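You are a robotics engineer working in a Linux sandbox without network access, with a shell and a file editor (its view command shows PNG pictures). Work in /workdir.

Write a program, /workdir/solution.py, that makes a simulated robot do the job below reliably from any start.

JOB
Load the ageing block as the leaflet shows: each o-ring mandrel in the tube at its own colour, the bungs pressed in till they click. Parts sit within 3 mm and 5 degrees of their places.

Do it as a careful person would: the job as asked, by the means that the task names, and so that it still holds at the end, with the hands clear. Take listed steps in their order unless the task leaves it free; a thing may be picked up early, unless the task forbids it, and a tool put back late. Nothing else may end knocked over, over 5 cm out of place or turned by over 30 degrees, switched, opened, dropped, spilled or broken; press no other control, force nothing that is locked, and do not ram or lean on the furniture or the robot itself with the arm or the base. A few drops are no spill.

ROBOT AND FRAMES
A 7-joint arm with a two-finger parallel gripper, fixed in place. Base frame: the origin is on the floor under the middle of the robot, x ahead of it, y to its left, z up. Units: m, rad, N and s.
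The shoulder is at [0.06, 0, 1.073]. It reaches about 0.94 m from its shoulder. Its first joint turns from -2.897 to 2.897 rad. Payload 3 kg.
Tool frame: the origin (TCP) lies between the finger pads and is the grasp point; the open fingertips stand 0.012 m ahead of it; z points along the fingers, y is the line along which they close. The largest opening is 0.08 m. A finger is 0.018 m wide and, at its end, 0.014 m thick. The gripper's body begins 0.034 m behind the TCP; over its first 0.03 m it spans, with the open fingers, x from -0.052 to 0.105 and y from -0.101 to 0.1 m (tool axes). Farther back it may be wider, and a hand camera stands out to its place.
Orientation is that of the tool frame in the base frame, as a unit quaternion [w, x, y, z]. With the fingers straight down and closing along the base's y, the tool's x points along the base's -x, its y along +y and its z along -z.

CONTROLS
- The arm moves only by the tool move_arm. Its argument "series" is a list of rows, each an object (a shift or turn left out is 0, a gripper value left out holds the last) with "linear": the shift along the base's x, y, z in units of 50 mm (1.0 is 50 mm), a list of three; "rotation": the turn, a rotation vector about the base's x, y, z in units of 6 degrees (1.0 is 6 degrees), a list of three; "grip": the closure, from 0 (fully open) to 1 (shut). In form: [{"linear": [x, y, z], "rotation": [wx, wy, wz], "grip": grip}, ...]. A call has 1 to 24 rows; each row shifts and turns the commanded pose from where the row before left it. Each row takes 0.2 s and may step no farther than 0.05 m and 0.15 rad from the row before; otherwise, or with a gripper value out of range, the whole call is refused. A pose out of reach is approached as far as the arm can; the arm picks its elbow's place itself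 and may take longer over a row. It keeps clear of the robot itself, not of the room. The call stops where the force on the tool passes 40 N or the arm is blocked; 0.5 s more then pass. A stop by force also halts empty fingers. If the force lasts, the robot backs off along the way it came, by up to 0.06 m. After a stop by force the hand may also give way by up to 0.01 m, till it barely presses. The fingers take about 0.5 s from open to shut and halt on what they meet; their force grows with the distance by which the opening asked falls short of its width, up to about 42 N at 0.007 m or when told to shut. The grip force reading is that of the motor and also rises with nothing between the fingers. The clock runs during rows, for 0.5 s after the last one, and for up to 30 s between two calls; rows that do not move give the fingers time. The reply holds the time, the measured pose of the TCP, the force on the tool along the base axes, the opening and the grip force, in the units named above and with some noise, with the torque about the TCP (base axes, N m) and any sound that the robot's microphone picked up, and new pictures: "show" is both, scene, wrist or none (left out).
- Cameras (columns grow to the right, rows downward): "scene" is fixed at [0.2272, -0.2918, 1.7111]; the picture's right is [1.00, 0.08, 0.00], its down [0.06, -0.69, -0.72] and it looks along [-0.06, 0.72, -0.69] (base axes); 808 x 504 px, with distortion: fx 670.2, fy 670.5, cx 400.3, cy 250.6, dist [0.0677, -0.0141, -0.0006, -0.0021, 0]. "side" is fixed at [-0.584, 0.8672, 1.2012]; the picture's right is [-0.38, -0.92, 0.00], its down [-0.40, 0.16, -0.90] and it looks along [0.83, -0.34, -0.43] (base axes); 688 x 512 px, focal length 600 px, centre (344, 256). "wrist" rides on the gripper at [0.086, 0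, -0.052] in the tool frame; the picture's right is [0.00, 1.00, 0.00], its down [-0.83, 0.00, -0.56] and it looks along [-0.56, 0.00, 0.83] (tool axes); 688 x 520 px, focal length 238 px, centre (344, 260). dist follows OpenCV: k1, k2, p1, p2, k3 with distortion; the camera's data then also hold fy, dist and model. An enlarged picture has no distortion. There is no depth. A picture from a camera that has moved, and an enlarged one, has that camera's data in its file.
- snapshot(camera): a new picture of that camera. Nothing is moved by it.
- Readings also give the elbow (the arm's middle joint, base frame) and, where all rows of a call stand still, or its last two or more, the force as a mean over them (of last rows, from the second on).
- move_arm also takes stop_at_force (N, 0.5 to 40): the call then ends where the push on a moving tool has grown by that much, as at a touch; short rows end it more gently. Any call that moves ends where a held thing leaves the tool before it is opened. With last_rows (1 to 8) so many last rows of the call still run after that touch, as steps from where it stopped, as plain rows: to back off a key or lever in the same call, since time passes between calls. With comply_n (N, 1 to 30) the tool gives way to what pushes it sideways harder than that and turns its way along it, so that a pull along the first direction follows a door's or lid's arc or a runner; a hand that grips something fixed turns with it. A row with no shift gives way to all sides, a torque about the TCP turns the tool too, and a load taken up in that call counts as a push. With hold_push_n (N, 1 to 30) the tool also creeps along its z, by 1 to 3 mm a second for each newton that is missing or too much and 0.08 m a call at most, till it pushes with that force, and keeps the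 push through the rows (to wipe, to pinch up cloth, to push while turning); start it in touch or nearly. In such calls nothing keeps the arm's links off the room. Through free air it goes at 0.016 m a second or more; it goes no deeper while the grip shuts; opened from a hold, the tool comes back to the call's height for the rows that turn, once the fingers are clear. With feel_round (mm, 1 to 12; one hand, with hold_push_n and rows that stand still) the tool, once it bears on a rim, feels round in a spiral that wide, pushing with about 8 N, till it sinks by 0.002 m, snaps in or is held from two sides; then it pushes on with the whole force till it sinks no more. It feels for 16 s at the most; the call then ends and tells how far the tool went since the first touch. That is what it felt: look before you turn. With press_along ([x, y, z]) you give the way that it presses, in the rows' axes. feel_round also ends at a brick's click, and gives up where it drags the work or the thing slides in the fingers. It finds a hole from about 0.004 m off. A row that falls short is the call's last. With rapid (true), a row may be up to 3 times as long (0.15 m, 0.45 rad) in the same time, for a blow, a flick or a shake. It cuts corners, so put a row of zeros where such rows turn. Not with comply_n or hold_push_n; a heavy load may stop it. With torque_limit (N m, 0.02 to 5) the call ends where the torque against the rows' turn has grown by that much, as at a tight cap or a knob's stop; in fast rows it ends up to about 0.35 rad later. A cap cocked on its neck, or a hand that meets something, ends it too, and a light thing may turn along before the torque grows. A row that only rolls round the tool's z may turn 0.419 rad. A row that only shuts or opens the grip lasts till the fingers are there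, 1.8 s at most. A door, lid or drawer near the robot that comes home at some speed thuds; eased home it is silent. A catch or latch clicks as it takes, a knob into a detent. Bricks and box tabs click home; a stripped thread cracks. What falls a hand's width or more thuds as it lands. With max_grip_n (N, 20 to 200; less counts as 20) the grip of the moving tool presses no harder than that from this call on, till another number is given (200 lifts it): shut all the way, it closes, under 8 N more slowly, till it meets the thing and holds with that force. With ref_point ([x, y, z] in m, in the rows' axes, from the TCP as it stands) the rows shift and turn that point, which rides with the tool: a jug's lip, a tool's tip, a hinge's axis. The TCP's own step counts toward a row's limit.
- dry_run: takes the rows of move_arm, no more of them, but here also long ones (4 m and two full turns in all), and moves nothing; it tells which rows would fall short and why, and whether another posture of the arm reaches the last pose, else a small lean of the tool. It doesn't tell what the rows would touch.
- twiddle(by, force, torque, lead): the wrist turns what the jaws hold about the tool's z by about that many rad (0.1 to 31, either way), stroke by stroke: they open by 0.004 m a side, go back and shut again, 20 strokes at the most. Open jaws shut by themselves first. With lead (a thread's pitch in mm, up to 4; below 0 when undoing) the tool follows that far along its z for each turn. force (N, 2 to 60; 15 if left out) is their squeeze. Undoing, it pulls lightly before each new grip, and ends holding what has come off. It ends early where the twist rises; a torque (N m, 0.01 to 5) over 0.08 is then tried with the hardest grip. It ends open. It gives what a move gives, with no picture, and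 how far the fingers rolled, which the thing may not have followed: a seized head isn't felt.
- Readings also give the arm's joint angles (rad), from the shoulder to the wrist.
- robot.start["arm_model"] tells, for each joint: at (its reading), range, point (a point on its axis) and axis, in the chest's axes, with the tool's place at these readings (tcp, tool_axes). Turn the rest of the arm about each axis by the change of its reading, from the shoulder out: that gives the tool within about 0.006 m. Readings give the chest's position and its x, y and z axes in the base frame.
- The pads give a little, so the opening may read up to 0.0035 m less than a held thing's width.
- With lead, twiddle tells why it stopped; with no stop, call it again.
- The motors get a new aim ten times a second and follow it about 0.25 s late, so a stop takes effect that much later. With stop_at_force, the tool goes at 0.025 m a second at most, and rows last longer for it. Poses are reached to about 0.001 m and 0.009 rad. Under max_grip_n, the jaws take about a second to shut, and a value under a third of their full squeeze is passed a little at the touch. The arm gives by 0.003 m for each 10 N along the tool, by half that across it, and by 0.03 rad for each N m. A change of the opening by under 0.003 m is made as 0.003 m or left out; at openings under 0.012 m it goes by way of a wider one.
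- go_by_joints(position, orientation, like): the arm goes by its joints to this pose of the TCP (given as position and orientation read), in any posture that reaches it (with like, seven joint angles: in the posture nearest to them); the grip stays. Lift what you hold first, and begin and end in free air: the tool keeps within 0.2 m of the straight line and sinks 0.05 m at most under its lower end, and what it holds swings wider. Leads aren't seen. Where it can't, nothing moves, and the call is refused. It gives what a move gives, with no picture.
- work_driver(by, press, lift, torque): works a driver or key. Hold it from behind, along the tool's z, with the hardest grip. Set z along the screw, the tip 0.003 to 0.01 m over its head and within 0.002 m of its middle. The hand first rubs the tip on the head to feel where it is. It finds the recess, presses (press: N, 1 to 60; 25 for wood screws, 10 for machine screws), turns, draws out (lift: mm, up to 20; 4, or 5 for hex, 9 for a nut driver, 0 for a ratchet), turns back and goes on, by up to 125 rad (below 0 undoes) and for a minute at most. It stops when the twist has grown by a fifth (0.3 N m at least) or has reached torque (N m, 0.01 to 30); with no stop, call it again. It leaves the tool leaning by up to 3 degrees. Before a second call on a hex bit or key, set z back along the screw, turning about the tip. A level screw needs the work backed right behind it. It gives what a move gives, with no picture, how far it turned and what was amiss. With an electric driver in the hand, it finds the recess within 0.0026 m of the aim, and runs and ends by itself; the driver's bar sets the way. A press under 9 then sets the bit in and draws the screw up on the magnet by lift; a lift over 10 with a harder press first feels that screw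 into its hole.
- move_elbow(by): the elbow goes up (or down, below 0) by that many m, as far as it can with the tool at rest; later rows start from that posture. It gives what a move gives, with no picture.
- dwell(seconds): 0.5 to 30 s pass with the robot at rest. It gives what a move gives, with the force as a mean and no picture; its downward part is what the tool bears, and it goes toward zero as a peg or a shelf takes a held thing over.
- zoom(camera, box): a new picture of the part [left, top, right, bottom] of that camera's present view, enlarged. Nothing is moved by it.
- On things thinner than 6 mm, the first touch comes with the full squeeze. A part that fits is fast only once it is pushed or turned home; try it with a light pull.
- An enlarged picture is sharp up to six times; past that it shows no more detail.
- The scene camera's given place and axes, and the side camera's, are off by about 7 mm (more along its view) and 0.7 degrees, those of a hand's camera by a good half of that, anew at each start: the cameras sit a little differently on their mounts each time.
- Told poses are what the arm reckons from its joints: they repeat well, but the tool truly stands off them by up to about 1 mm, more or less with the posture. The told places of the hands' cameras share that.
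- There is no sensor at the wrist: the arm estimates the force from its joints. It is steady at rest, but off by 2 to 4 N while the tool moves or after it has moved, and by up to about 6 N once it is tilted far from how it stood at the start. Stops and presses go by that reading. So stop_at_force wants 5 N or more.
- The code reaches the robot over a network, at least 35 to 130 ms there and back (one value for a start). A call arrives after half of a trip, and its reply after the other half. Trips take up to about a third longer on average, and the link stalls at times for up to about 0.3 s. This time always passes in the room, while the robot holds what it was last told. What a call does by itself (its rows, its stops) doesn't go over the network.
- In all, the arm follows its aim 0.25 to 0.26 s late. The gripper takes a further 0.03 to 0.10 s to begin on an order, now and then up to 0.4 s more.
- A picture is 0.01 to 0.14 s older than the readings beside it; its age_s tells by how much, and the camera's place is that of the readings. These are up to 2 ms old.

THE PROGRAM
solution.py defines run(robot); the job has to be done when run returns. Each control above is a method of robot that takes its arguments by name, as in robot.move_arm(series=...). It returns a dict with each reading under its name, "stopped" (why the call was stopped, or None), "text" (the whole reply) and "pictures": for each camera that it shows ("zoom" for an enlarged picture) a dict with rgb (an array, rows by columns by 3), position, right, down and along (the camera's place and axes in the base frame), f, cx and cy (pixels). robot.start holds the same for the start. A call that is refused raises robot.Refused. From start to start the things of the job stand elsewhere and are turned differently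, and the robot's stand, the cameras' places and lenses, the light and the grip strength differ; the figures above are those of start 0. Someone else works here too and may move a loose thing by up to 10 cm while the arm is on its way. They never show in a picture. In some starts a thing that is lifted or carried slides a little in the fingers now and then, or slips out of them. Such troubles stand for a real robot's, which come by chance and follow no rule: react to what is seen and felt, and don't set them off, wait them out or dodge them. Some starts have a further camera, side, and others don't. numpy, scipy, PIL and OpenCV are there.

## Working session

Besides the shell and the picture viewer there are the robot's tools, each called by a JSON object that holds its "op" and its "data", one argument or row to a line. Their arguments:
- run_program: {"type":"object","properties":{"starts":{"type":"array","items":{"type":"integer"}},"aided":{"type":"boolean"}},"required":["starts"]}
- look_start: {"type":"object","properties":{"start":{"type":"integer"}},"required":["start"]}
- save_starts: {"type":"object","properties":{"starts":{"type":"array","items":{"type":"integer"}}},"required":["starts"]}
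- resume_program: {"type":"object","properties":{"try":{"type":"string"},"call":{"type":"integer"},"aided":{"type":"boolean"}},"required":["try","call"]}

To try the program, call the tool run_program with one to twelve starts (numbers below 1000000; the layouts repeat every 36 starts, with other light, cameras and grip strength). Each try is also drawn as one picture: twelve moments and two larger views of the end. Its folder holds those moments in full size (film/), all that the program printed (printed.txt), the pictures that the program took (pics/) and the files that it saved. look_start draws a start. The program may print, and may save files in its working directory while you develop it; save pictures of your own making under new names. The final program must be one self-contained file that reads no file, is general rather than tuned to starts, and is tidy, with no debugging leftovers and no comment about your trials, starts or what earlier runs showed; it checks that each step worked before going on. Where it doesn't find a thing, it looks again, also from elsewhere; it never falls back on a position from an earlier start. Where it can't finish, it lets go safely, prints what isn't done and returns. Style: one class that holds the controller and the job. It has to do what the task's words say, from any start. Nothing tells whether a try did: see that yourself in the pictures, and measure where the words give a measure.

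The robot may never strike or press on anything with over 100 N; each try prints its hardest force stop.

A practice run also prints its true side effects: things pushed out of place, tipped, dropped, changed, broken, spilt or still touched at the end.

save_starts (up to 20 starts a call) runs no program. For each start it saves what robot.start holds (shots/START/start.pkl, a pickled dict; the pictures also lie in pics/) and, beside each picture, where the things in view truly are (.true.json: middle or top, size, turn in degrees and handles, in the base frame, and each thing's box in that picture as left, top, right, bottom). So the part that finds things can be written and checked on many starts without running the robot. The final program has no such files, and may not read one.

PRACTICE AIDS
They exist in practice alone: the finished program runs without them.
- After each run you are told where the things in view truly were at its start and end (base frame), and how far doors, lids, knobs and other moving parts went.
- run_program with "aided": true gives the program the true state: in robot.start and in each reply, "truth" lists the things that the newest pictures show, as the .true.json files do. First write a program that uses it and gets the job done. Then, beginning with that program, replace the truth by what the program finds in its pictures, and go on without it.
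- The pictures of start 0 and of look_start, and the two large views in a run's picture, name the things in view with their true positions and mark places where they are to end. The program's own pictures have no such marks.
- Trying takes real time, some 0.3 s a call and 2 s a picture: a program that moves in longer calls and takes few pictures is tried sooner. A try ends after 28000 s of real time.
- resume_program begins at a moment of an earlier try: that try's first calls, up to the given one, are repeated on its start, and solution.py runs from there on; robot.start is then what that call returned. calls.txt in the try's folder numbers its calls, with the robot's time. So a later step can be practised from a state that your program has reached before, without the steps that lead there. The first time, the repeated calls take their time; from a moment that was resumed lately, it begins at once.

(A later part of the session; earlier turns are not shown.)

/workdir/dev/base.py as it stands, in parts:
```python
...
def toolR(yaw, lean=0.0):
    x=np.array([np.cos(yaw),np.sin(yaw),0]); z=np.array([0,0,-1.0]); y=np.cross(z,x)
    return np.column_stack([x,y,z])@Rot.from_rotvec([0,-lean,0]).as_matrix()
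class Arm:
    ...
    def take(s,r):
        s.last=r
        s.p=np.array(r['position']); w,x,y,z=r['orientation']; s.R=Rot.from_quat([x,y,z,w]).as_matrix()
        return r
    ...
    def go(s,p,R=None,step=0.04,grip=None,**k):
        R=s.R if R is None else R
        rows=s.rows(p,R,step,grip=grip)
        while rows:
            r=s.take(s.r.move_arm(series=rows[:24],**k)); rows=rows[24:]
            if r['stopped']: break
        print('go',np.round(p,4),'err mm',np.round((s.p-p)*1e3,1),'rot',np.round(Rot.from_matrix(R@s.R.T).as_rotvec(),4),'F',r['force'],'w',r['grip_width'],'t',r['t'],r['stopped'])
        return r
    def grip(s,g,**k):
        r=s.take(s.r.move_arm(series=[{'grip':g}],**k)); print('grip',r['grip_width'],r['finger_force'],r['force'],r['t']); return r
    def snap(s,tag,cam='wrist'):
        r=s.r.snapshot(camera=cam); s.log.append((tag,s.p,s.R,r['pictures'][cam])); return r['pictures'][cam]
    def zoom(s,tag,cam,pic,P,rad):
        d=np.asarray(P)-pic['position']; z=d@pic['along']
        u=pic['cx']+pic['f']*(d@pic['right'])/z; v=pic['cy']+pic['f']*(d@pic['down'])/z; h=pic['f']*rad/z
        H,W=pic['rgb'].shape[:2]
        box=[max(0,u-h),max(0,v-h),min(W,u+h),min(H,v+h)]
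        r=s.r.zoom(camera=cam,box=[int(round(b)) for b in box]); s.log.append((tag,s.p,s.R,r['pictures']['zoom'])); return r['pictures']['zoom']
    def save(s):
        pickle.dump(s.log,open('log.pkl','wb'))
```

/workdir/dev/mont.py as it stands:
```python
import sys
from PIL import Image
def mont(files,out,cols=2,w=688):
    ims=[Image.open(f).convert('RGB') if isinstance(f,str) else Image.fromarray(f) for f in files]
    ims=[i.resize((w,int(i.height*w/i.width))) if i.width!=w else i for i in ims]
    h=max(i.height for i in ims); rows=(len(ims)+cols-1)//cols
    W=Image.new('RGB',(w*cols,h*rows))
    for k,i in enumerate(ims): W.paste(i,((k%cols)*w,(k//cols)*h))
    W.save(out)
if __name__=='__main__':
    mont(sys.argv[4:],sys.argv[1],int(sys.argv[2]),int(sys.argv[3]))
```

View /workdir/pics/a.png

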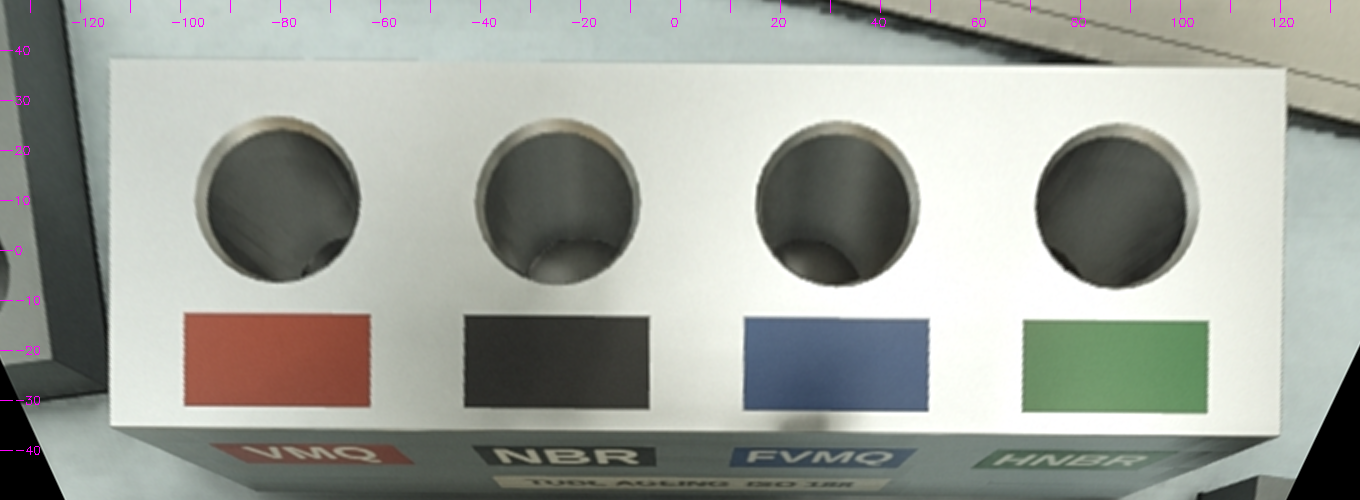

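View /workdir/pics/b.png

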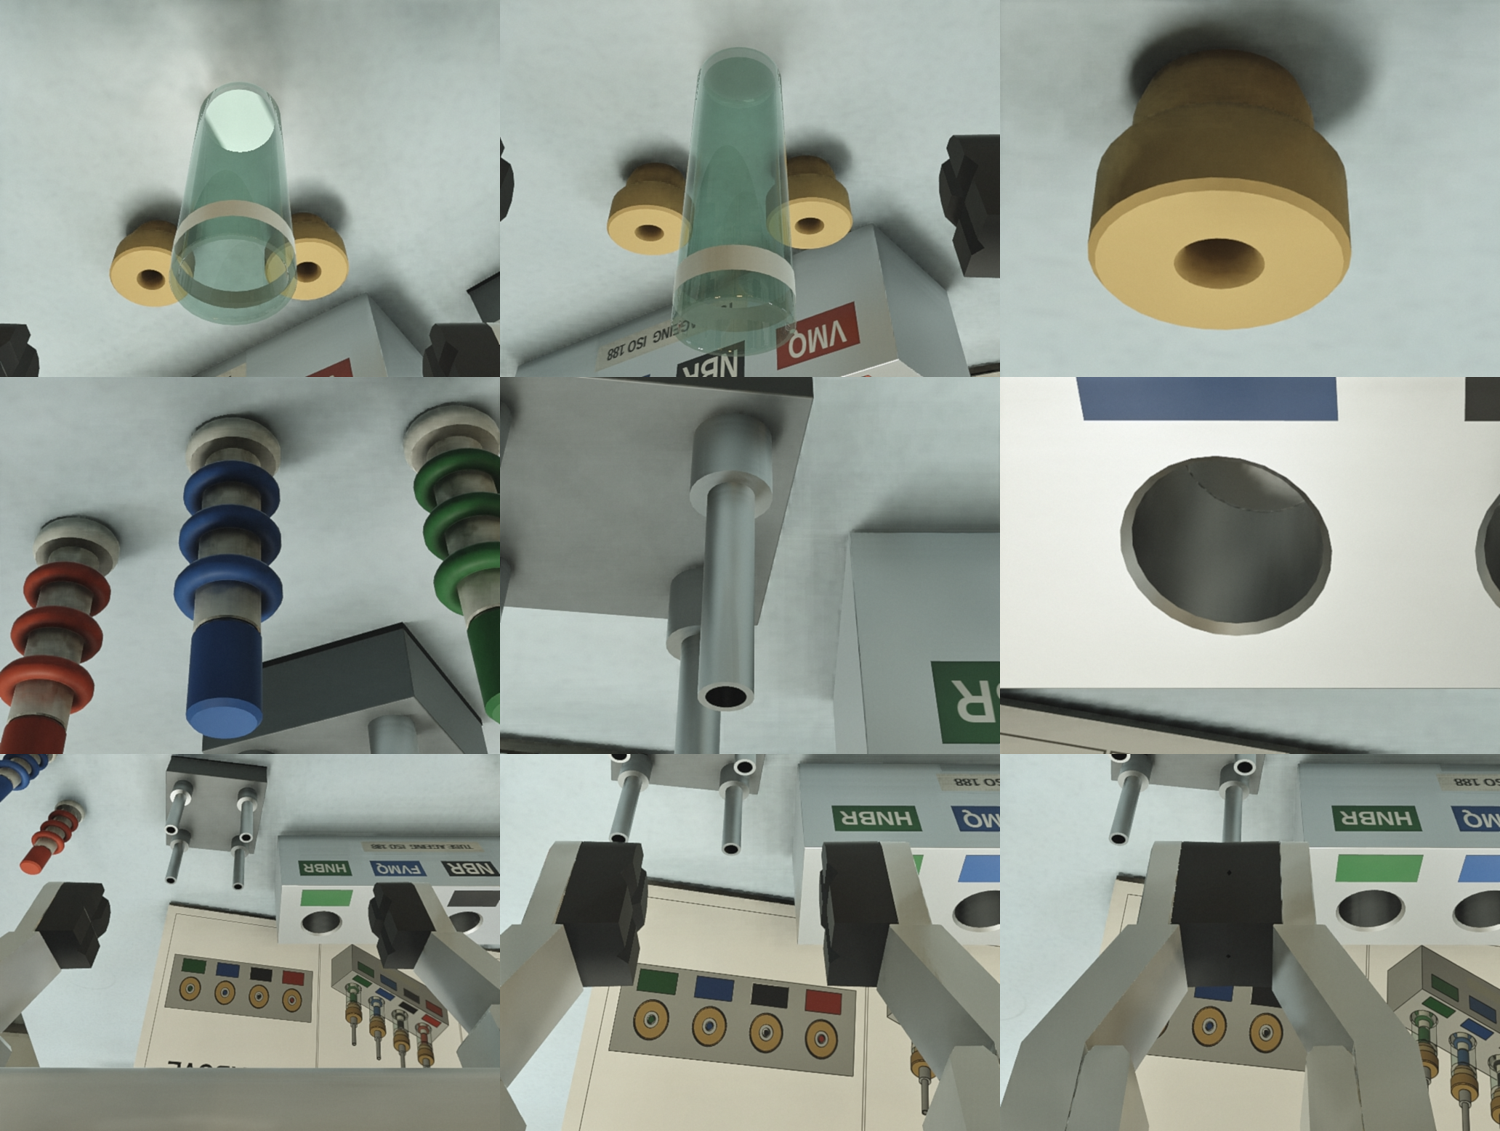

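```bash
cd /workdir; cat > dev/ba.py <<'E'
import pickle,numpy as np,cv2,sys
from scipy.optimize import least_squares
from scipy.spatial.transform import Rotation as Rot
L=pickle.load(open('runs/005_start0/log.pkl','rb'))
V=[l for l in L if l[0] in('block','hole') and l[3]['f']>300]
ang=np.arctan2(0.562,0.827)
M0=np.array([[0,1,0],[-np.cos(ang),0,-np.sin(ang)],[-np.sin(ang),0,np.cos(ang)]])
for tag,p,R,pic in V:
    C=np.array([pic['right'],pic['down'],pic['along']])
    print(np.round(Rot.from_matrix(M0.T@C@R).as_rotvec()*1e3,1), np.round((pic['position']-p-R@[0.0865,0,-0.052])*1e3,1))
def geom(g):
    pitch,pw,ph,py,hy,hr,Lx,Ly=g
    P=[];N=[]
    t=np.linspace(-.4,.4,8)
    for k in range(4):
        x=(k-1.5)*pitch
        for s in(-1,1):
            P+=[[x+a*pw,py+s*ph/2,0] for a in t]; N+=[[0,s,0]]*8
            P+=[[x+s*pw/2,py+a*ph,0] for a in t]; N+=[[s,0,0]]*8
        for a in np.arange(24)*np.pi/12:
            P.append([x+hr*np.cos(a),hy+hr*np.sin(a),0]); N.append([np.cos(a),np.sin(a),0])
    for s in(-1,1):
        P+=[[a*Lx,s*Ly/2,0] for a in t]; N+=[[0,-s,0]]*8
        P+=[[s*Lx/2,a*Ly,0] for a in t]; N+=[[-s,0,0]]*8
    return np.array(P),np.array(N,float)
def cam(x,l,mode):
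    tag,p,R,pic=l
    C=np.array([pic['right'],pic['down'],pic['along']])
    base=pic['position'] if mode=='told' else p+(C.T@M0)@[0.0865,0,-0.052]
    return base+(C.T@M0)@x[:3], Rot.from_rotvec(x[3:6]).as_matrix()@C
def proj(x,l,P,mode):
    c,C=cam(x,l,mode); pic=l[3]
    W=P@Rot.from_rotvec([x[18],x[19],0]).as_matrix().T@Rot.from_rotvec([0,0,x[9]]).as_matrix().T+x[6:9]
    d=(W-c)@C.T
    return d[:,:2]/d[:,2:]*pic['f']*(1+x[20])+[pic['cx']-.5,pic['cy']-.5]
def run(mode,free):
    x=np.r_[0,0,0,0,0,0,.205,.624,.785,np.radians(-33),.057,.038,.019,-.0235,.009,.017,.24,.075,0,0,0]
    x[:3]=[0,-0.004,-0.003]
    for it,reach in enumerate((.006,.003,.002,.001,.0006)):
        obs=[]
        P,N=geom(x[10:18])
        for l in V:
            g=cv2.GaussianBlur(l[3]['rgb'].astype(np.float32).min(2),(0,0),1.0)
            uv=proj(x,l,P,mode); T=np.cross(N,[0,0,1]); t=proj(x,l,P+T*1e-4,mode)-uv; n=np.c_[t[:,1],-t[:,0]]; n/=np.linalg.norm(n,axis=1)[:,None]
            n*=np.sign(((proj(x,l,P+N*1e-4,mode)-uv)*n).sum(1))[:,None]
            r=max(2,int(reach*l[3]['f']/.2)); s=np.arange(-r-1,r+2)
            G=(uv[:,None]+s[None,:,None]*n[:,None]).astype(np.float32)
            v=cv2.remap(g,G[...,0],G[...,1],cv2.INTER_CUBIC); d=np.gradient(v,axis=1)
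            k=d[:,1:-1].argmax(1)+1; i=np.arange(len(k)); a,b,c=d[i,k-1],d[i,k],d[i,k+1]
            off=s[k]+np.clip(.5*(a-c)/(a-2*b+c-1e-9),-1,1)
            ok=(b>4)&(uv>r+2).all(1)&(uv<[686-r,518-r]).all(1)
            obs.append((ok,uv+off[:,None]*n,n))
        fr=free if it>1 else list(range(10))
        def res(y):
            z=x.copy(); z[fr]=y; P,N=geom(z[10:18])
            return np.concatenate([(((proj(z,l,P,mode)-o[1])*o[2]).sum(1)*200/l[3]['f'])[o[0]] for l,o in zip(V,obs)])
        s=least_squares(res,x[fr],loss='cauchy',f_scale=reach*300,x_scale=.001); x[fr]=s.x
    print(mode,'mad mm',np.median(abs(s.fun)).round(3),'mount',np.round(x[:6]*1e3,2),'block',np.round(x[6:9],4),np.degrees(x[9]).round(2),'\n   geom',np.round(x[10:18]*1e3,2),np.round(x[18:]*1e3,2))
    return x
run('told',list(range(18))); x=run('tcp',list(range(18))); run('tcp',list(range(20))); run('tcp',list(range(21)))
run('told',list(range(21)))
np.save('dev/x0.npy',x)
E
python3 dev/ba.py
```

```text
[ 1.6  0.9 -0.1] [-1.6  0.5 -0.1]
[ 1.6  0.9 -0.2] [-1.5  0.5 -0.1]
[ 1.9  1.2 -0. ] [-1.2  0.3 -0.3]
[ 0.9  1.4 -0.8] [-1.   0.3  0.1]
[-1.1  3.   0.4] [-1.2  0.5 -0. ]
[ 0.8 -0.1  0.7] [-1.2  0.6 -0.1]
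[0.8 0.4 0.3] [-0.9  0.5 -0. ]
[2.5 1.8 0.4] [-0.7  0.7  0.1]
[ 1.9  0.4 -0. ] [-1.1  0.6  0.2]
[ 2.   0.4 -0. ] [-1.1  0.6  0.2]
told mad mm 0.077 mount [ -0.13   5.13  -3.49 -12.19   0.97   3.29] block [0.2038 0.6249 0.7851] -33.27 
   geom [ 56.84  37.74  18.8  -23.33   9.01  16.72 238.47  74.17] [0. 0. 0.]
tcp mad mm 0.071 mount [  0.63   5.43  -5.84 -12.39   2.71   0.87] block [0.2052 0.6244 0.7853] -33.44 
   geom [ 57.44  38.16  18.98 -23.59   9.11  16.89 240.92  74.97] [0. 0. 0.]
tcp mad mm 0.071 mount [  0.65   5.41  -5.83 -12.27   2.64   0.83] block [0.2052 0.6244 0.7853] -33.44 
   geom [ 57.44  38.16  18.98 -23.57   9.11  16.89 240.91  74.93] [1.64 0.12 0.  ]
tcp mad mm 0.065 mount [ -0.04   5.47  -4.7  -12.21   2.97   0.32] block [0.2052 0.6244 0.7852] -33.48 
   geom [ 57.51  38.22  18.99 -23.6    9.11  16.91 241.22  75.01] [ 1.76  0.01 -7.39]
told mad mm 0.077 mount [ -0.3    5.07  -3.19 -12.09   0.74   2.93] block [0.2038 0.6249 0.7851] -33.28 
   geom [ 56.85  37.75  18.8  -23.33   9.    16.72 238.52  74.17] [ 0.7   0.46 -1.92]
```

```bash
cd /workdir; cat > dev/prof.py <<'E'
import pickle,numpy as np,cv2,sys
sys.path.insert(0,'dev')
from scipy.optimize import minimize
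from scipy.spatial.transform import Rotation as Rot
from mont import mont
L=pickle.load(open('runs/005_start0/log.pkl','rb'))
ang=np.arctan2(0.562,0.827)
M0=np.array([[0,1,0],[-np.cos(ang),0,-np.sin(ang)],[-np.sin(ang),0,np.cos(ang)]])
x=np.load('dev/x0.npy'); x[2]=-0.0052; x[0]=0.0004
def proj(l,W):
    tag,p,R,pic=l
    C=np.array([pic['right'],pic['down'],pic['along']])
    c=p+(C.T@M0)@(x[:3]+[0.0865,0,-0.052]); C=Rot.from_rotvec(x[3:6]).as_matrix()@C
    d=(W-c)@C.T
    return d[...,:2]/d[...,2:]*pic['f']+[pic['cx']-.5,pic['cy']-.5],c
GR={}
def resp(i,c,r,h,a0,a1):
    l=L[i]
    if i not in GR:
        g=cv2.GaussianBlur(np.sqrt(l[3]['rgb'].astype(np.float32)),(0,0),1.3); GR[i]=(cv2.Sobel(g,-1,1,0)/8,cv2.Sobel(g,-1,0,1)/8)
    _,cam=proj(l,np.zeros(3)); b=np.arctan2(cam[1]-c[1],cam[0]-c[0])
    a=b+np.radians(np.linspace(a0,a1,40))
    r=np.asarray(r,float).reshape(-1,1); h=np.asarray(h,float).reshape(-1,1)
    f=lambda a:proj(l,np.stack([c[0]+r*np.cos(a),c[1]+r*np.sin(a),h+0*a],-1))[0]
    uv=f(a); t=f(a+.01)-uv; n=np.stack([t[...,1],-t[...,0]],-1); n/=np.linalg.norm(n,axis=-1,keepdims=True)
    uv=uv.astype(np.float32)
    gx,gy=[cv2.remap(G,uv[...,0],uv[...,1],cv2.INTER_CUBIC) for G in GR[i]]
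    return np.sqrt(np.linalg.norm(gx*n[...,:1]+gy*n[...,1:],axis=-1)).mean(1)
def fit(ids,c0,r,h,a0,a1,span=.002):
    out=[]
    for i in ids:
        best=max((resp(i,(c0[0]+dx,c0[1]+dy),r,h,a0,a1)[0],dx,dy) for dx in np.arange(-span,span,.0002) for dy in np.arange(-span,span,.0002))
        s=minimize(lambda y:-resp(i,c0+y[:2]/1e3,r+y[2]/1e3,h,a0,a1)[0],[best[1]*1e3,best[2]*1e3,0],method='Nelder-Mead',options=dict(initial_simplex=np.array([best[1]*1e3,best[2]*1e3,0])+np.r_[np.zeros((1,3)),np.eye(3)*.2]))
        print(i,np.round(s.x,2),'r',round(r*1e3+s.x[2],2),round(s.fun,3)); out.append(c0+s.x[:2]/1e3)
    return out
def side(i,c,z0,z1,w=.02,s=.0001):
    _,cam=proj(L[i],np.zeros(3)); d=cam[:2]-c; d/=np.linalg.norm(d); t=np.array([-d[1],d[0]])
    return d,t
def surf(i,c,r,z0,z1):
    # radial-height picture: near generator of the cylinder of radius r
    _,cam=proj(L[i],np.zeros(3)); b=np.arctan2(cam[1]-c[1],cam[0]-c[0])
    a,h=np.meshgrid(b+np.radians(np.linspace(-75,75,150)),np.arange(z1,z0,-.0001))
    uv=proj(L[i],np.stack([c[0]+r*np.cos(a),c[1]+r*np.sin(a),h],-1))[0].astype(np.float32)
    return cv2.remap(L[i][3]['rgb'],uv[...,0],uv[...,1],cv2.INTER_LINEAR)
def plane(i,c,z0,z1):
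    d,t=side(i,c,z0,z1)
    u,h=np.meshgrid(np.arange(-200,200)*.0001,np.arange(z1,z0,-.0001))
    uv=proj(L[i],np.stack([c[0]+u*t[0],c[1]+u*t[1],h],-1))[0].astype(np.float32)
    o=cv2.remap(L[i][3]['rgb'],uv[...,0],uv[...,1],cv2.INTER_LINEAR)
    for k in range(-15,16,5): cv2.line(o,(200+k*10,0),(200+k*10,10),(255,0,255))
    return o
def ruler(o,z0,z1):
    o=o.copy()
    for k in range(0,100,5):
        y=int(round((z1-.73-k/1e3)*1e4))
        if 0<=y<len(o): cv2.line(o,(0,y),(12,y),(255,0,255)); cv2.putText(o,str(k),(14,y+4),0,.4,(255,0,255))
    return o
if __name__=='__main__':
    cb=fit((23,25),np.array([.141,.424]),.0155,.754,0,360)
    fit((23,25),np.array([.141,.424]),.0055,.754,0,360)
    cm=fit((27,29),np.array([.385,.358]),.0055,.794,0,360)
    cp=fit((31,33),np.array([.274,.464]),.003,.797,0,360)
    fit((31,33),np.array([.274,.464]),.004,.797,0,360)
    ct=fit((19,21),np.array([.018,.573]),.015,.815,0,360)
    z0,z1=.725,.82
    ims=[plane(21,ct[0],z0,z1),surf(21,ct[0],.015,z0,z1),plane(25,cb[0],z0,z1),surf(25,cb[0],.0165,z0,z1),plane(29,cm[0],z0,z1)[:,60:340],surf(29,cm[0],.0065,z0,z1),plane(33,cp[0],z0,z1)[:,100:300]]
    cv2.imwrite('pics/a.png',np.hstack([ruler(o,z0,z1) for o in ims])[...,::-1])
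E
python3 dev/prof.py
```

```text
23 [ 0.07 -0.02  0.12] r 15.62 -0.782
25 [0.41 0.32 0.11] r 15.61 -0.833
23 [ 0.07 -0.    0.15] r 5.65 -1.113
25 [0.43 0.37 0.18] r 5.68 -1.258
27 [-0.37  1.19  0.58] r 6.08 -1.019
29 [-0.69  1.98  0.61] r 6.11 -0.972
31 [-0.24  0.55 -0.1 ] r 2.9 -1.888
33 [ 0.13  0.57 -0.12] r 2.88 -1.863
31 [-0.21  0.54  0.07] r 4.07 -0.925
33 [-0.63 -0.67  0.11] r 4.11 -0.778
19 [ 0.91  0.33 -0.16] r 14.84 -0.656
21 [ 1.77  0.87 -0.04] r 14.96 -0.66
```

View /workdir/pics/a.png

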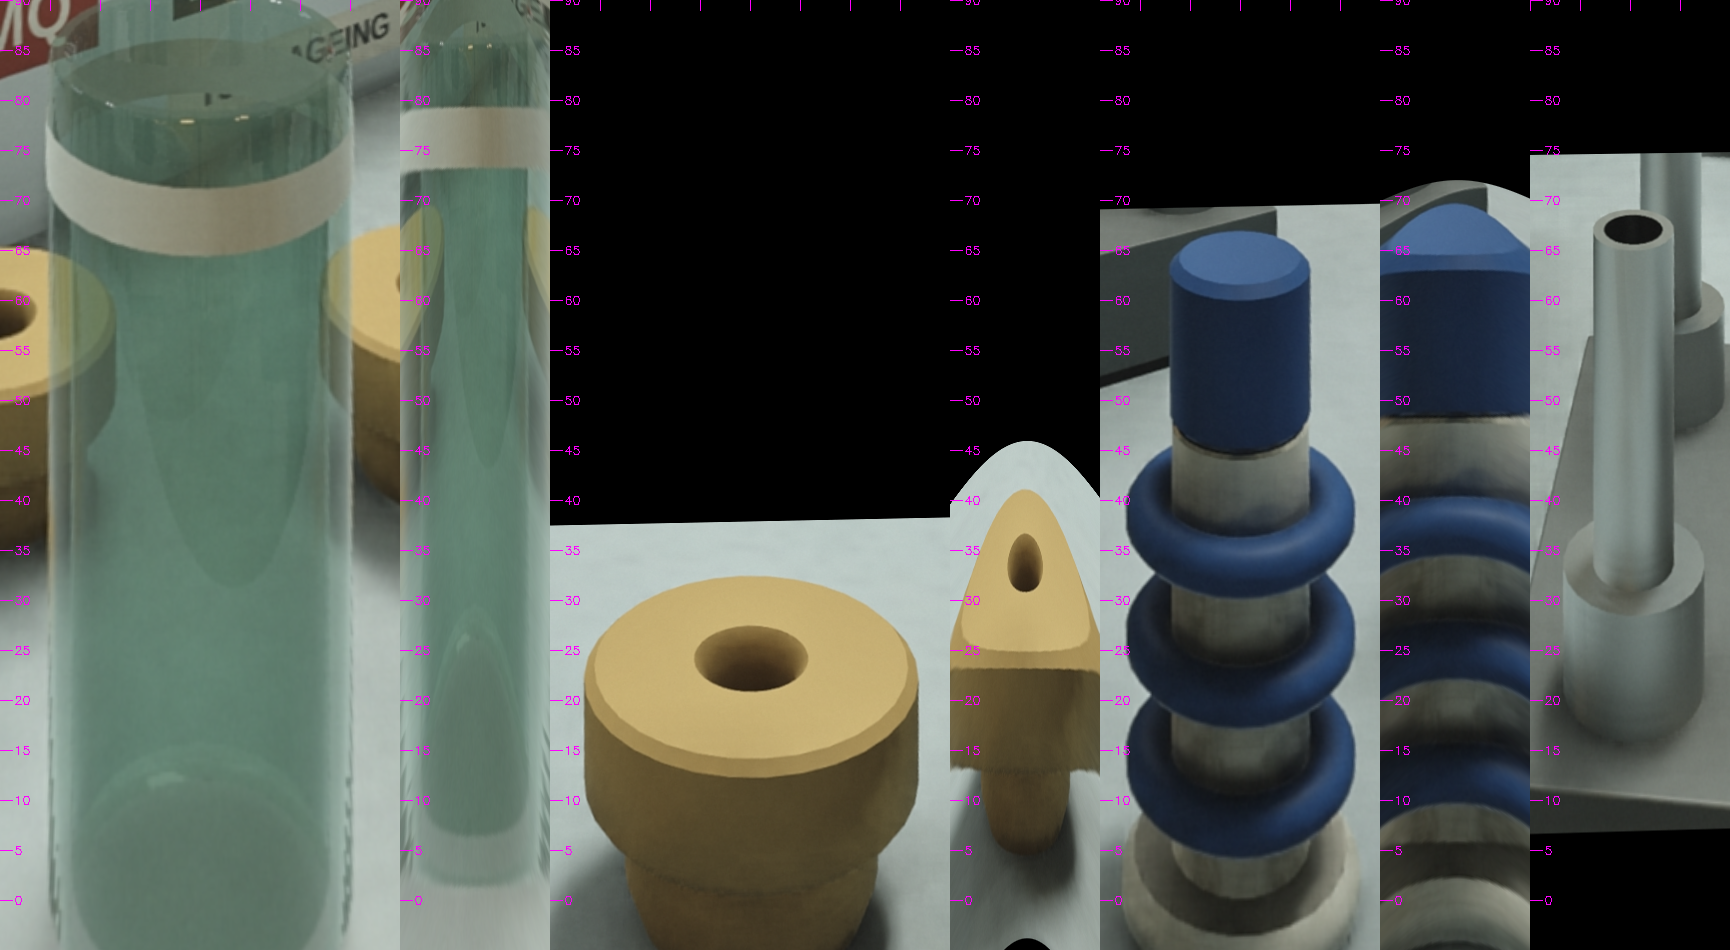

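```bash
cd /workdir; cat dev/base.py > solution.py; cat >> solution.py <<'E'
def run(robot):
    a=Arm(robot)
    D=np.radians
    def dw():
        a.take(robot.dwell(seconds=0.5)); return a.p
    def fine(p,R,n=3):
        for i in range(n):
            a.go(p,R); dw()
            if np.linalg.norm(a.p-p)<0.0003: break
    def extra(r):
        return [l for l in r['text'].split('\n') if not l.startswith(('t:','position','orient','force:','moment','grip_w','finger_f','joint','elbow','chest'))]
    a.go([0.1,0.55,1.0],toolR(D(237))); dw()
    for d in (0.2,0.2,0.2,0.2,-0.2,-0.2,-0.5,0.5,1,-1,0,0):
        p=a.p.copy(); a.take(robot.move_arm(series=[{'linear':[d/50,0,0]}])); q=a.p.copy(); dw(); print('small',d,np.round((q-p)*1e3,1),np.round((a.p-p)*1e3,1))
    ang=D(-33.45); ex=np.array([np.cos(ang),np.sin(ang),0]); ey=np.array([-np.sin(ang),np.cos(ang),0])
    H=np.array([.2052,.6244,0])+ex*0.5*0.0573+ey*0.0091
    Z=np.array([0,0,1.0]); R=toolR(D(237))
    for tag,P,gz,L,top,op,end,rad in (('tube',[.0187,.5732,0],.807,.077,.785,.06,.81,.06),('mand',[.3847,.3588,0],.791,.061,.822,.04,.836,.05),('bung',[.141,.424,0],.7495,.0195,.822,.055,.825,.035),('pipe',[.2737,.4645,0],.788,.053,.833,.03,.868,.045)):
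        P=np.array(P)
        Rg=toolR(D(215)) if tag=='pipe' else R
        a.go(P+Z*.93,Rg,grip=1-op/.08); fine(P+Z*(gz+.03),Rg,1)
        w=a.snap(tag+'_pre'); a.zoom(tag+'_pre','wrist',w,P+Z*(gz-L/2),rad)
        fine(P+Z*gz,Rg,1)
        a.zoom(tag+'_at','wrist',a.snap(tag+'_at'),P+Z*(gz-L/2),rad)
        a.grip(1); dw()
        a.zoom(tag+'_shut','wrist',a.snap(tag+'_shut'),P+Z*(gz-L/2),rad)
        a.go(P+Z*(top+L+.03),Rg); dw()
        a.zoom(tag+'_up','wrist',a.snap(tag+'_up'),a.p-Z*L/2,rad)
        a.go(H+Z*(top+L+.03),R); dw()
        w=a.snap(tag+'_over'); a.zoom(tag+'_over','wrist',w,a.p-Z*(L*.7),rad*1.2)
        fine(H+Z*(top+L+.005),R)
        w=a.snap(tag+'_near'); a.zoom(tag+'_near','wrist',w,a.p-Z*(L*.7),rad)
        r=a.go(H+Z*end,R,step=.004,stop_at_force=8); print(extra(r)); dw(); print(a.p,a.last['force'])
        if tag=='bung':
            for i in range(10):
                r=a.take(robot.move_arm(series=[{'linear':[0,0,-.03]}])); print(a.p,r['force'],r['stopped'],extra(r))
                if r['stopped'] or 'click' in r['text']: break
        w=a.snap(tag+'_in'); a.zoom(tag+'_in','wrist',w,H+Z*.82,.04)
        r=a.grip(1-op/.08); print(extra(r))
        a.go(H+Z*(a.p[2]+.04),R); dw()
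        w=a.snap(tag+'_done'); a.zoom(tag+'_done','wrist',w,H+Z*.82,.045)
        print([t for t in a.last.get('truth',[]) if np.hypot(*(np.array(t['centre'])-H)[:2])<.01])
        a.go(H+Z*.93,R)
    a.save()
E
```

```text
(no output)
```

{"op": "run_program", "data": {
  "starts": [0],
  "aided": true
}}

```text
start 0: the program ran to its end; ended at 156 s after 192 calls; force stops 0; side effects: none; picture: runs/006_start0/film.png
truly, at the start (base frame, m): ageing block middle [0.205, 0.624, 0.757], turned -33.0 degrees; ageing tube middle [-0.149, 0.755, 0.772], turned 0.0 degrees; ageing tube middle [0.018, 0.573, 0.772], turned -115.0 degrees; ageing tube middle [0.026, 0.82, 0.776], turned 64.0 degrees; ageing tube middle [0.084, 0.793, 0.776], turned 64.0 degrees; o-ring mandrel middle [0.413, 0.41, 0.762], turned 16.0 degrees; o-ring mandrel middle [0.257, 0.331, 0.762], turned 50.0 degrees; o-ring mandrel middle [0.385, 0.358, 0.762], turned -17.0 degrees; o-ring mandrel middle [0.336, 0.336, 0.762], turned 86.0 degrees; vent pipe middle [0.274, 0.464, 0.766], turned 49.0 degrees; vent pipe middle [0.309, 0.434, 0.766], turned 49.0 degrees; vent pipe middle [0.304, 0.499, 0.766], turned 49.0 degrees; vent pipe middle [0.339, 0.469, 0.766], turned 49.0 degrees; bored bung middle [0.087, 0.56, 0.742], turned 27.0 degrees; bored bung middle [0.141, 0.424, 0.742], turned 150.0 degrees; bored bung middle [0.062, 0.617, 0.742], turned -122.0 degrees
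truly, at the end (base frame, m): ageing block middle [0.205, 0.624, 0.757], turned -33.0 degrees; ageing tube middle [-0.149, 0.755, 0.772], turned 0.0 degrees; ageing tube middle [0.234, 0.616, 0.787], turned -119.0 degrees; ageing tube middle [0.026, 0.82, 0.776], turned 64.0 degrees; ageing tube middle [0.084, 0.793, 0.776], turned 64.0 degrees; o-ring mandrel middle [0.413, 0.41, 0.762], turned 16.0 degrees; o-ring mandrel middle [0.257, 0.331, 0.762], turned 50.0 degrees; o-ring mandrel middle [0.234, 0.615, 0.781], turned -22.0 degrees; o-ring mandrel middle [0.336, 0.336, 0.762], turned 86.0 degrees; vent pipe middle [0.234, 0.616, 0.861], turned 72.0 degrees; vent pipe middle [0.309, 0.434, 0.766], turned 49.0 degrees; vent pipe middle [0.304, 0.499, 0.766], turned 49.0 degrees; vent pipe middle [0.339, 0.469, 0.766], turned 49.0 degrees; bored bung middle [0.087, 0.56, 0.742], turned 27.0 degrees; bored bung middle [0.234, 0.616, 0.835], turned 151.0 degrees; bored bung middle [0.062, 0.617, 0.742], turned -122.0 degrees
 [0.823, 0.847]}]
go [0.2341 0.6162 0.93  ] err mm [ 0.6 -0.6 -0.3] rot [-0.0008 -0.0027  0.0049] F [-0.4, 0.3, 0.5] w 0.0551 t 126.7 None
go [0.2737 0.4645 0.93  ] err mm [-0.1  1.1  0.2] rot [-0.0006  0.0019 -0.0004] F [-1.1, -1.3, 2.7] w 0.0301 t 128.9 None
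go [0.2737 0.4645 0.818 ] err mm [-0.3 -0.2  0.3] rot [ 0.0025 -0.0013  0.0015] F [-2.2, -1.5, 0.8] w 0.0301 t 130.1 None
go [0.2737 0.4645 0.788 ] err mm [ 0.6 -0.2 -0.1] rot [ 0.0025 -0.0013 -0.0004] F [-1.0, -0.3, 2.7] w 0.0301 t 133.1 None
grip 0.0077 41.6 [-1.4, -0.8, 2.9] 135.4
go [0.2737 0.4645 0.916 ] err mm [-0.1 -0.5  0.5] rot [ 0.      0.     -0.0004] F [-0.1, -0.7, 1.2] w 0.0077 t 138.2 None
go [0.2341 0.6162 0.916 ] err mm [ 0.3  0.5 -0.8] rot [0.     0.     0.0032] F [0.0, -0.2, 1.1] w 0.0077 t 141.0 None
go [0.2341 0.6162 0.891 ] err mm [-0.8  0.5  1.1] rot [-0.001   0.0018 -0.004 ] F [-0.9, -0.1, 0.6] w 0.0077 t 143.2 None
go [0.2341 0.6162 0.891 ] err mm [0.5 0.3 0. ] rot [-0.0018 -0.001  -0.004 ] F [-1.0, -0.2, 0.8] w 0.0077 t 145.2 None
go [0.2341 0.6162 0.891 ] err mm [ 0.5  0.2 -0.2] rot [-0.0018 -0.001   0.0049] F [-1.0, -0.2, 1.1] w 0.0077 t 147.1 None
go [0.2341 0.6162 0.868 ] err mm [ 0.3  0.6 15. ] rot [-0.0018 -0.001   0.0049] F [-2.5, -1.2, 2.1] w 0.0077 t 150.0 stopped in row 5: the force on the tool changed by as much as was asked; the commanded pose now lies on the row's line, as far along as the tool got
["stopped in row 5: the force on the tool changed by as much as was asked; the commanded pose now lies on the row's line, as far along as the tool got"]
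[0.2332 0.616  0.8831] [-2.2, -1.4, 1.0]
grip 0.0297 0.0 [-2.3, -1.2, 0.8] 152.4
['mean force: [-2.24, -1.18, 0.91]']
go [0.2341 0.6162 0.923 ] err mm [ 0.4 -0.  -0.5] rot [-0.0018 -0.001  -0.0023] F [-1.3, -0.7, 0.6] w 0.0297 t 153.4 None
[{'name': 'ageing tube', 'centre': [0.234, 0.616, 0.787], 'size': [0.03, 0.03, 0.085], 'yaw': -119.0, 'tilt': 0, 'foot_top_z': [0.745, 0.83]}, {'name': 'o-ring mandrel', 'centre': [0.234, 0.615, 0.781], 'size': [0.024, 0.024, 0.064], 'yaw': -22.0, 'tilt': 0, 'foot_top_z': [0.749, 0.813]}, {'name': 'vent pipe', 'centre': [0.234, 0.616, 0.861], 'size': [0.014, 0.014, 0.062], 'yaw': 72.0, 'tilt': 0, 'foot_top_z': [0.83, 0.892]}, {'name': 'bored bung', 'centre': [0.234, 0.616, 0.835], 'size': [0.033, 0.033, 0.024], 'yaw': 151.0, 'tilt': 0, 'foot_top_z': [0.823, 0.847]}]
go [0.2341 0.6162 0.93  ] err mm [0.3 0.1 0.7] rot [-0.0018 -0.001  -0.004 ] F [-0.8, -1.1, 2.0] w 0.0297 t 155.6 None
```

```bash
cd /workdir; head -75 runs/006_start0/printed.txt | cut -c1-190 | grep -v "^go.*None$"; grep -n "click\|sound" runs/006_start0/printed.txt | cut -c1-300; cat > dev/t4.py <<'E'
import pickle,sys
sys.path.insert(0,'dev')
from mont import mont
L=pickle.load(open('runs/006_start0/log.pkl','rb'))
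Z={l[0]:l[3]['rgb'] for l in L if l[3]['f']>300}
mont([Z[f'{a}_{b}'] for a in('tube','mand','bung','pipe') for b in ('up','near','in','done')],'pics/a.png',4,450)
E
python3 dev/t4.py
```

```text
small 0.2 [0. 0. 0.] [0. 0. 0.]
small 0.2 [0. 0. 0.] [0. 0. 0.]
small 0.2 [1.  0.2 0.2] [0.9 0.2 0.2]
small 0.2 [0. 0. 0.] [0. 0. 0.]
small -0.2 [0. 0. 0.] [0. 0. 0.]
small -0.2 [0. 0. 0.] [0. 0. 0.]
small -0.5 [-1.  -0.2 -0.1] [-0.9 -0.2 -0.1]
small 0.5 [0. 0. 0.] [0. 0. 0.]
small 1 [1.4 0.2 0.1] [1.3 0.2 0. ]
small -1 [-1.1 -0.1 -0.2] [-1.  -0.1 -0.1]
small 0 [0. 0. 0.] [0. 0. 0.]
small 0 [0. 0. 0.] [0. 0. 0.]
grip 0.0297 41.7 [0.4, 0.4, 0.4] 34.1
go [0.2341 0.6162 0.81  ] err mm [ 0.6  0.4 11.9] rot [-0.008  -0.0021  0.0005] F [-0.3, 0.6, 3.6] w 0.0295 t 50.8 stopped in row 14: the force on the tool changed by as much as was asked; t
["stopped in row 14: the force on the tool changed by as much as was asked; the commanded pose now lies on the row's line, as far along as the tool got"]
[0.2347 0.6166 0.8219] [-0.1, 0.3, 3.2]
grip 0.0596 0.0 [0.1, 0.5, 3.3] 53.2
['mean force: [-0.08, 0.45, 3.27]']
[{'name': 'ageing tube', 'centre': [0.234, 0.616, 0.788], 'size': [0.03, 0.03, 0.085], 'yaw': -114.0, 'tilt': 0, 'foot_top_z': [0.745, 0.83]}]
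grip 0.013 41.6 [0.1, 1.2, 1.3] 64.8
go [0.2341 0.6162 0.836 ] err mm [-0.3  0.5  6.3] rot [ 0.0018  0.001  -0.0023] F [-0.6, -1.0, 2.3] w 0.013 t 81.9 stopped in row 13: the force on the tool changed by as much as was asked; t
["stopped in row 13: the force on the tool changed by as much as was asked; the commanded pose now lies on the row's line, as far along as the tool got"]
[0.2339 0.6167 0.8423] [-0.8, -0.9, 2.2]
grip 0.04 0.1 [-0.9, -1.3, 1.7] 84.3
['mean force: [-0.84, -1.12, 1.9]']
[{'name': 'ageing tube', 'centre': [0.233, 0.617, 0.787], 'size': [0.03, 0.03, 0.085], 'yaw': -112.0, 'tilt': 0, 'foot_top_z': [0.745, 0.83]}, {'name': 'o-ring mandrel', 'centre': [0.233, 0.
grip 0.0263 39.8 [0.1, -0.4, 0.3] 96.1
go [0.2341 0.6162 0.825 ] err mm [-0.1 -0.2 18.5] rot [-0.0037  0.0026 -0.004 ] F [-0.8, 0.8, 3.0] w 0.032 t 111.5 stopped in row 3: the force on the tool changed by as much as was asked; th
["stopped in row 3: the force on the tool changed by as much as was asked; the commanded pose now lies on the row's line, as far along as the tool got"]
[0.2339 0.6161 0.8436] [-1.3, 1.0, 1.9]
[0.2339 0.6162 0.8436] [-1.2, 0.7, 4.0] None []
[0.234  0.6165 0.8435] [-1.3, 0.0, 7.8] None []
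[0.234  0.6164 0.8435] [-1.6, 0.8, 9.4] None []
[0.2343 0.617  0.8435] [-2.1, -0.2, 13.4] None []
[0.2344 0.6172 0.8435] [-2.3, -1.5, 15.6] None []
[0.2342 0.6175 0.8434] [-3.1, -3.5, 19.6] None []
[0.2342 0.6172 0.843 ] [-2.5, -2.1, 20.7] None []
[0.2341 0.6176 0.8426] [-2.7, -2.0, 22.1] None []
[0.2341 0.6176 0.8423] [-3.0, -2.5, 23.7] None []
[0.2343 0.6176 0.8419] [-3.3, -3.6, 26.6] None []
grip 0.0551 0.0 [-2.2, 0.5, 0.7] 123.1
['mean force: [-2.21, 0.45, 0.87]']
[{'name': 'ageing tube', 'centre': [0.234, 0.617, 0.787], 'size': [0.03, 0.03, 0.085], 'yaw': -119.0, 'tilt': 0, 'foot_top_z': [0.745, 0.83]}, {'name': 'o-ring mandrel', 'centre': [0.234, 0.
```

View /workdir/pics/a.png

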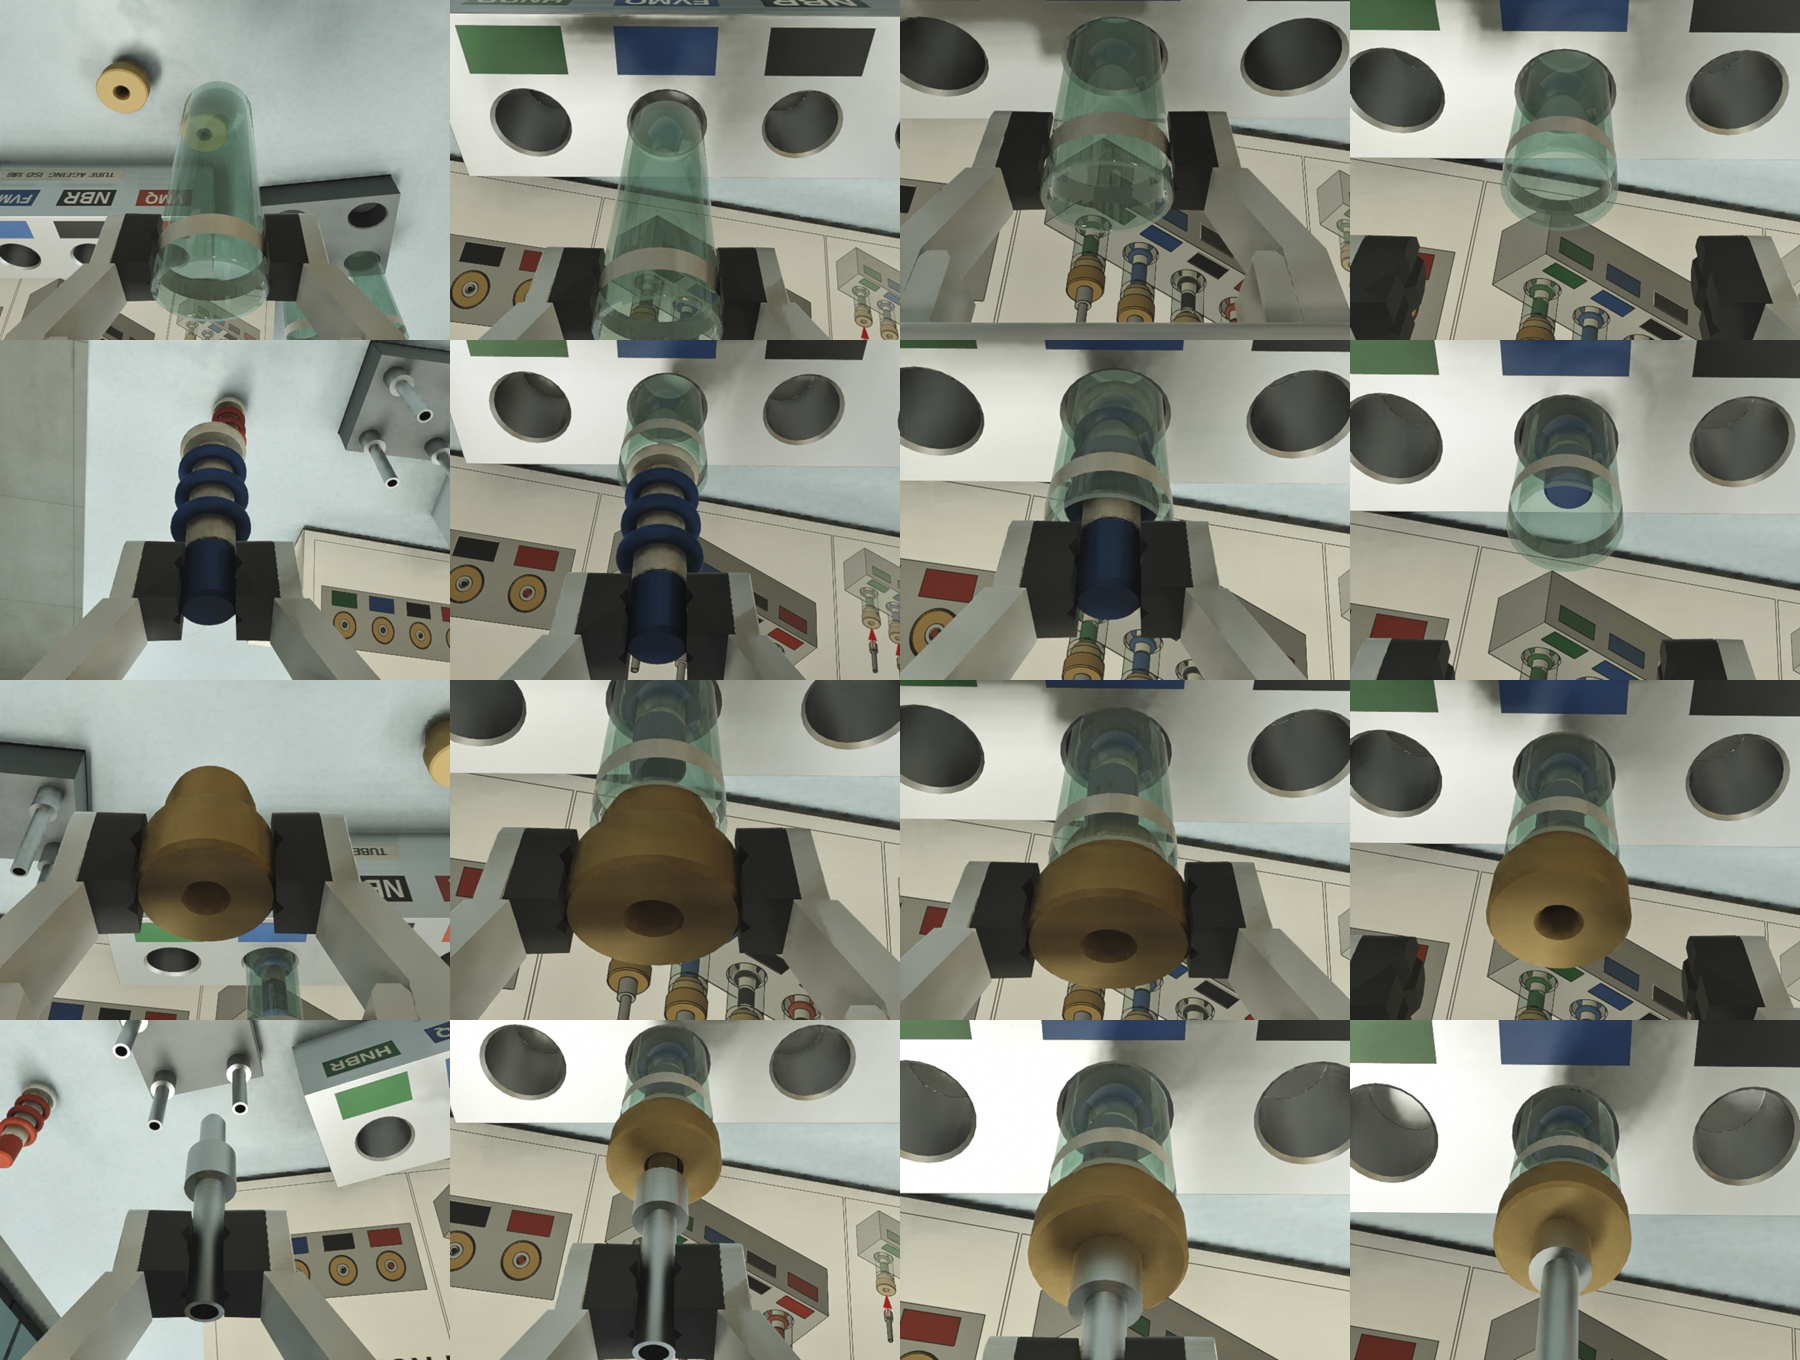

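```bash
cd /workdir; awk '$2>110 && $2<124' runs/006_start0/calls.txt | cut -c1-80 | tr '\n' ';'; cat dev/base.py > solution.py; cat >> solution.py <<'E'
def run(robot):
    a=Arm(robot)
    def extra(r):
        return [l for l in r['text'].split('\n') if not l.startswith(('t:','position','orient','force:','moment','grip_w','finger_f','joint','elbow','chest'))]
    def tr(): print([(t['name'][-4:],t['foot_top_z'],t['tilt']) for t in a.last.get('truth',[]) if np.hypot(*(np.array(t['centre'])-a.p)[:2])<.01])
    for i in range(22):
        r=a.take(robot.move_arm(series=[{'linear':[0,0,-.03]}])); print(a.p,r['force'],r['stopped'],extra(r), [k for k in r if 'sound' in k])
        if r['stopped'] or 'click' in r['text']: break
    a.take(robot.move_arm(series=[{}],show='wrist')); tr(); print(a.last['text'])
E
```

```text
132 110.2 s snapshot;133 110.3 s zoom;134 111.5 s move_arm;135 112.7 s dwell;136 113.5 s move_arm;137 114.3 s move_arm;138 115.1 s move_arm;139 116.0 s move_arm;140 116.8 s move_arm;141 117.6 s move_arm;142 118.4 s move_arm;143 119.2 s move_arm;144 120.1 s move_arm;145 120.9 s move_arm;146 121.0 s snapshot;147 121.1 s zoom;148 123.1 s move_arm;
```

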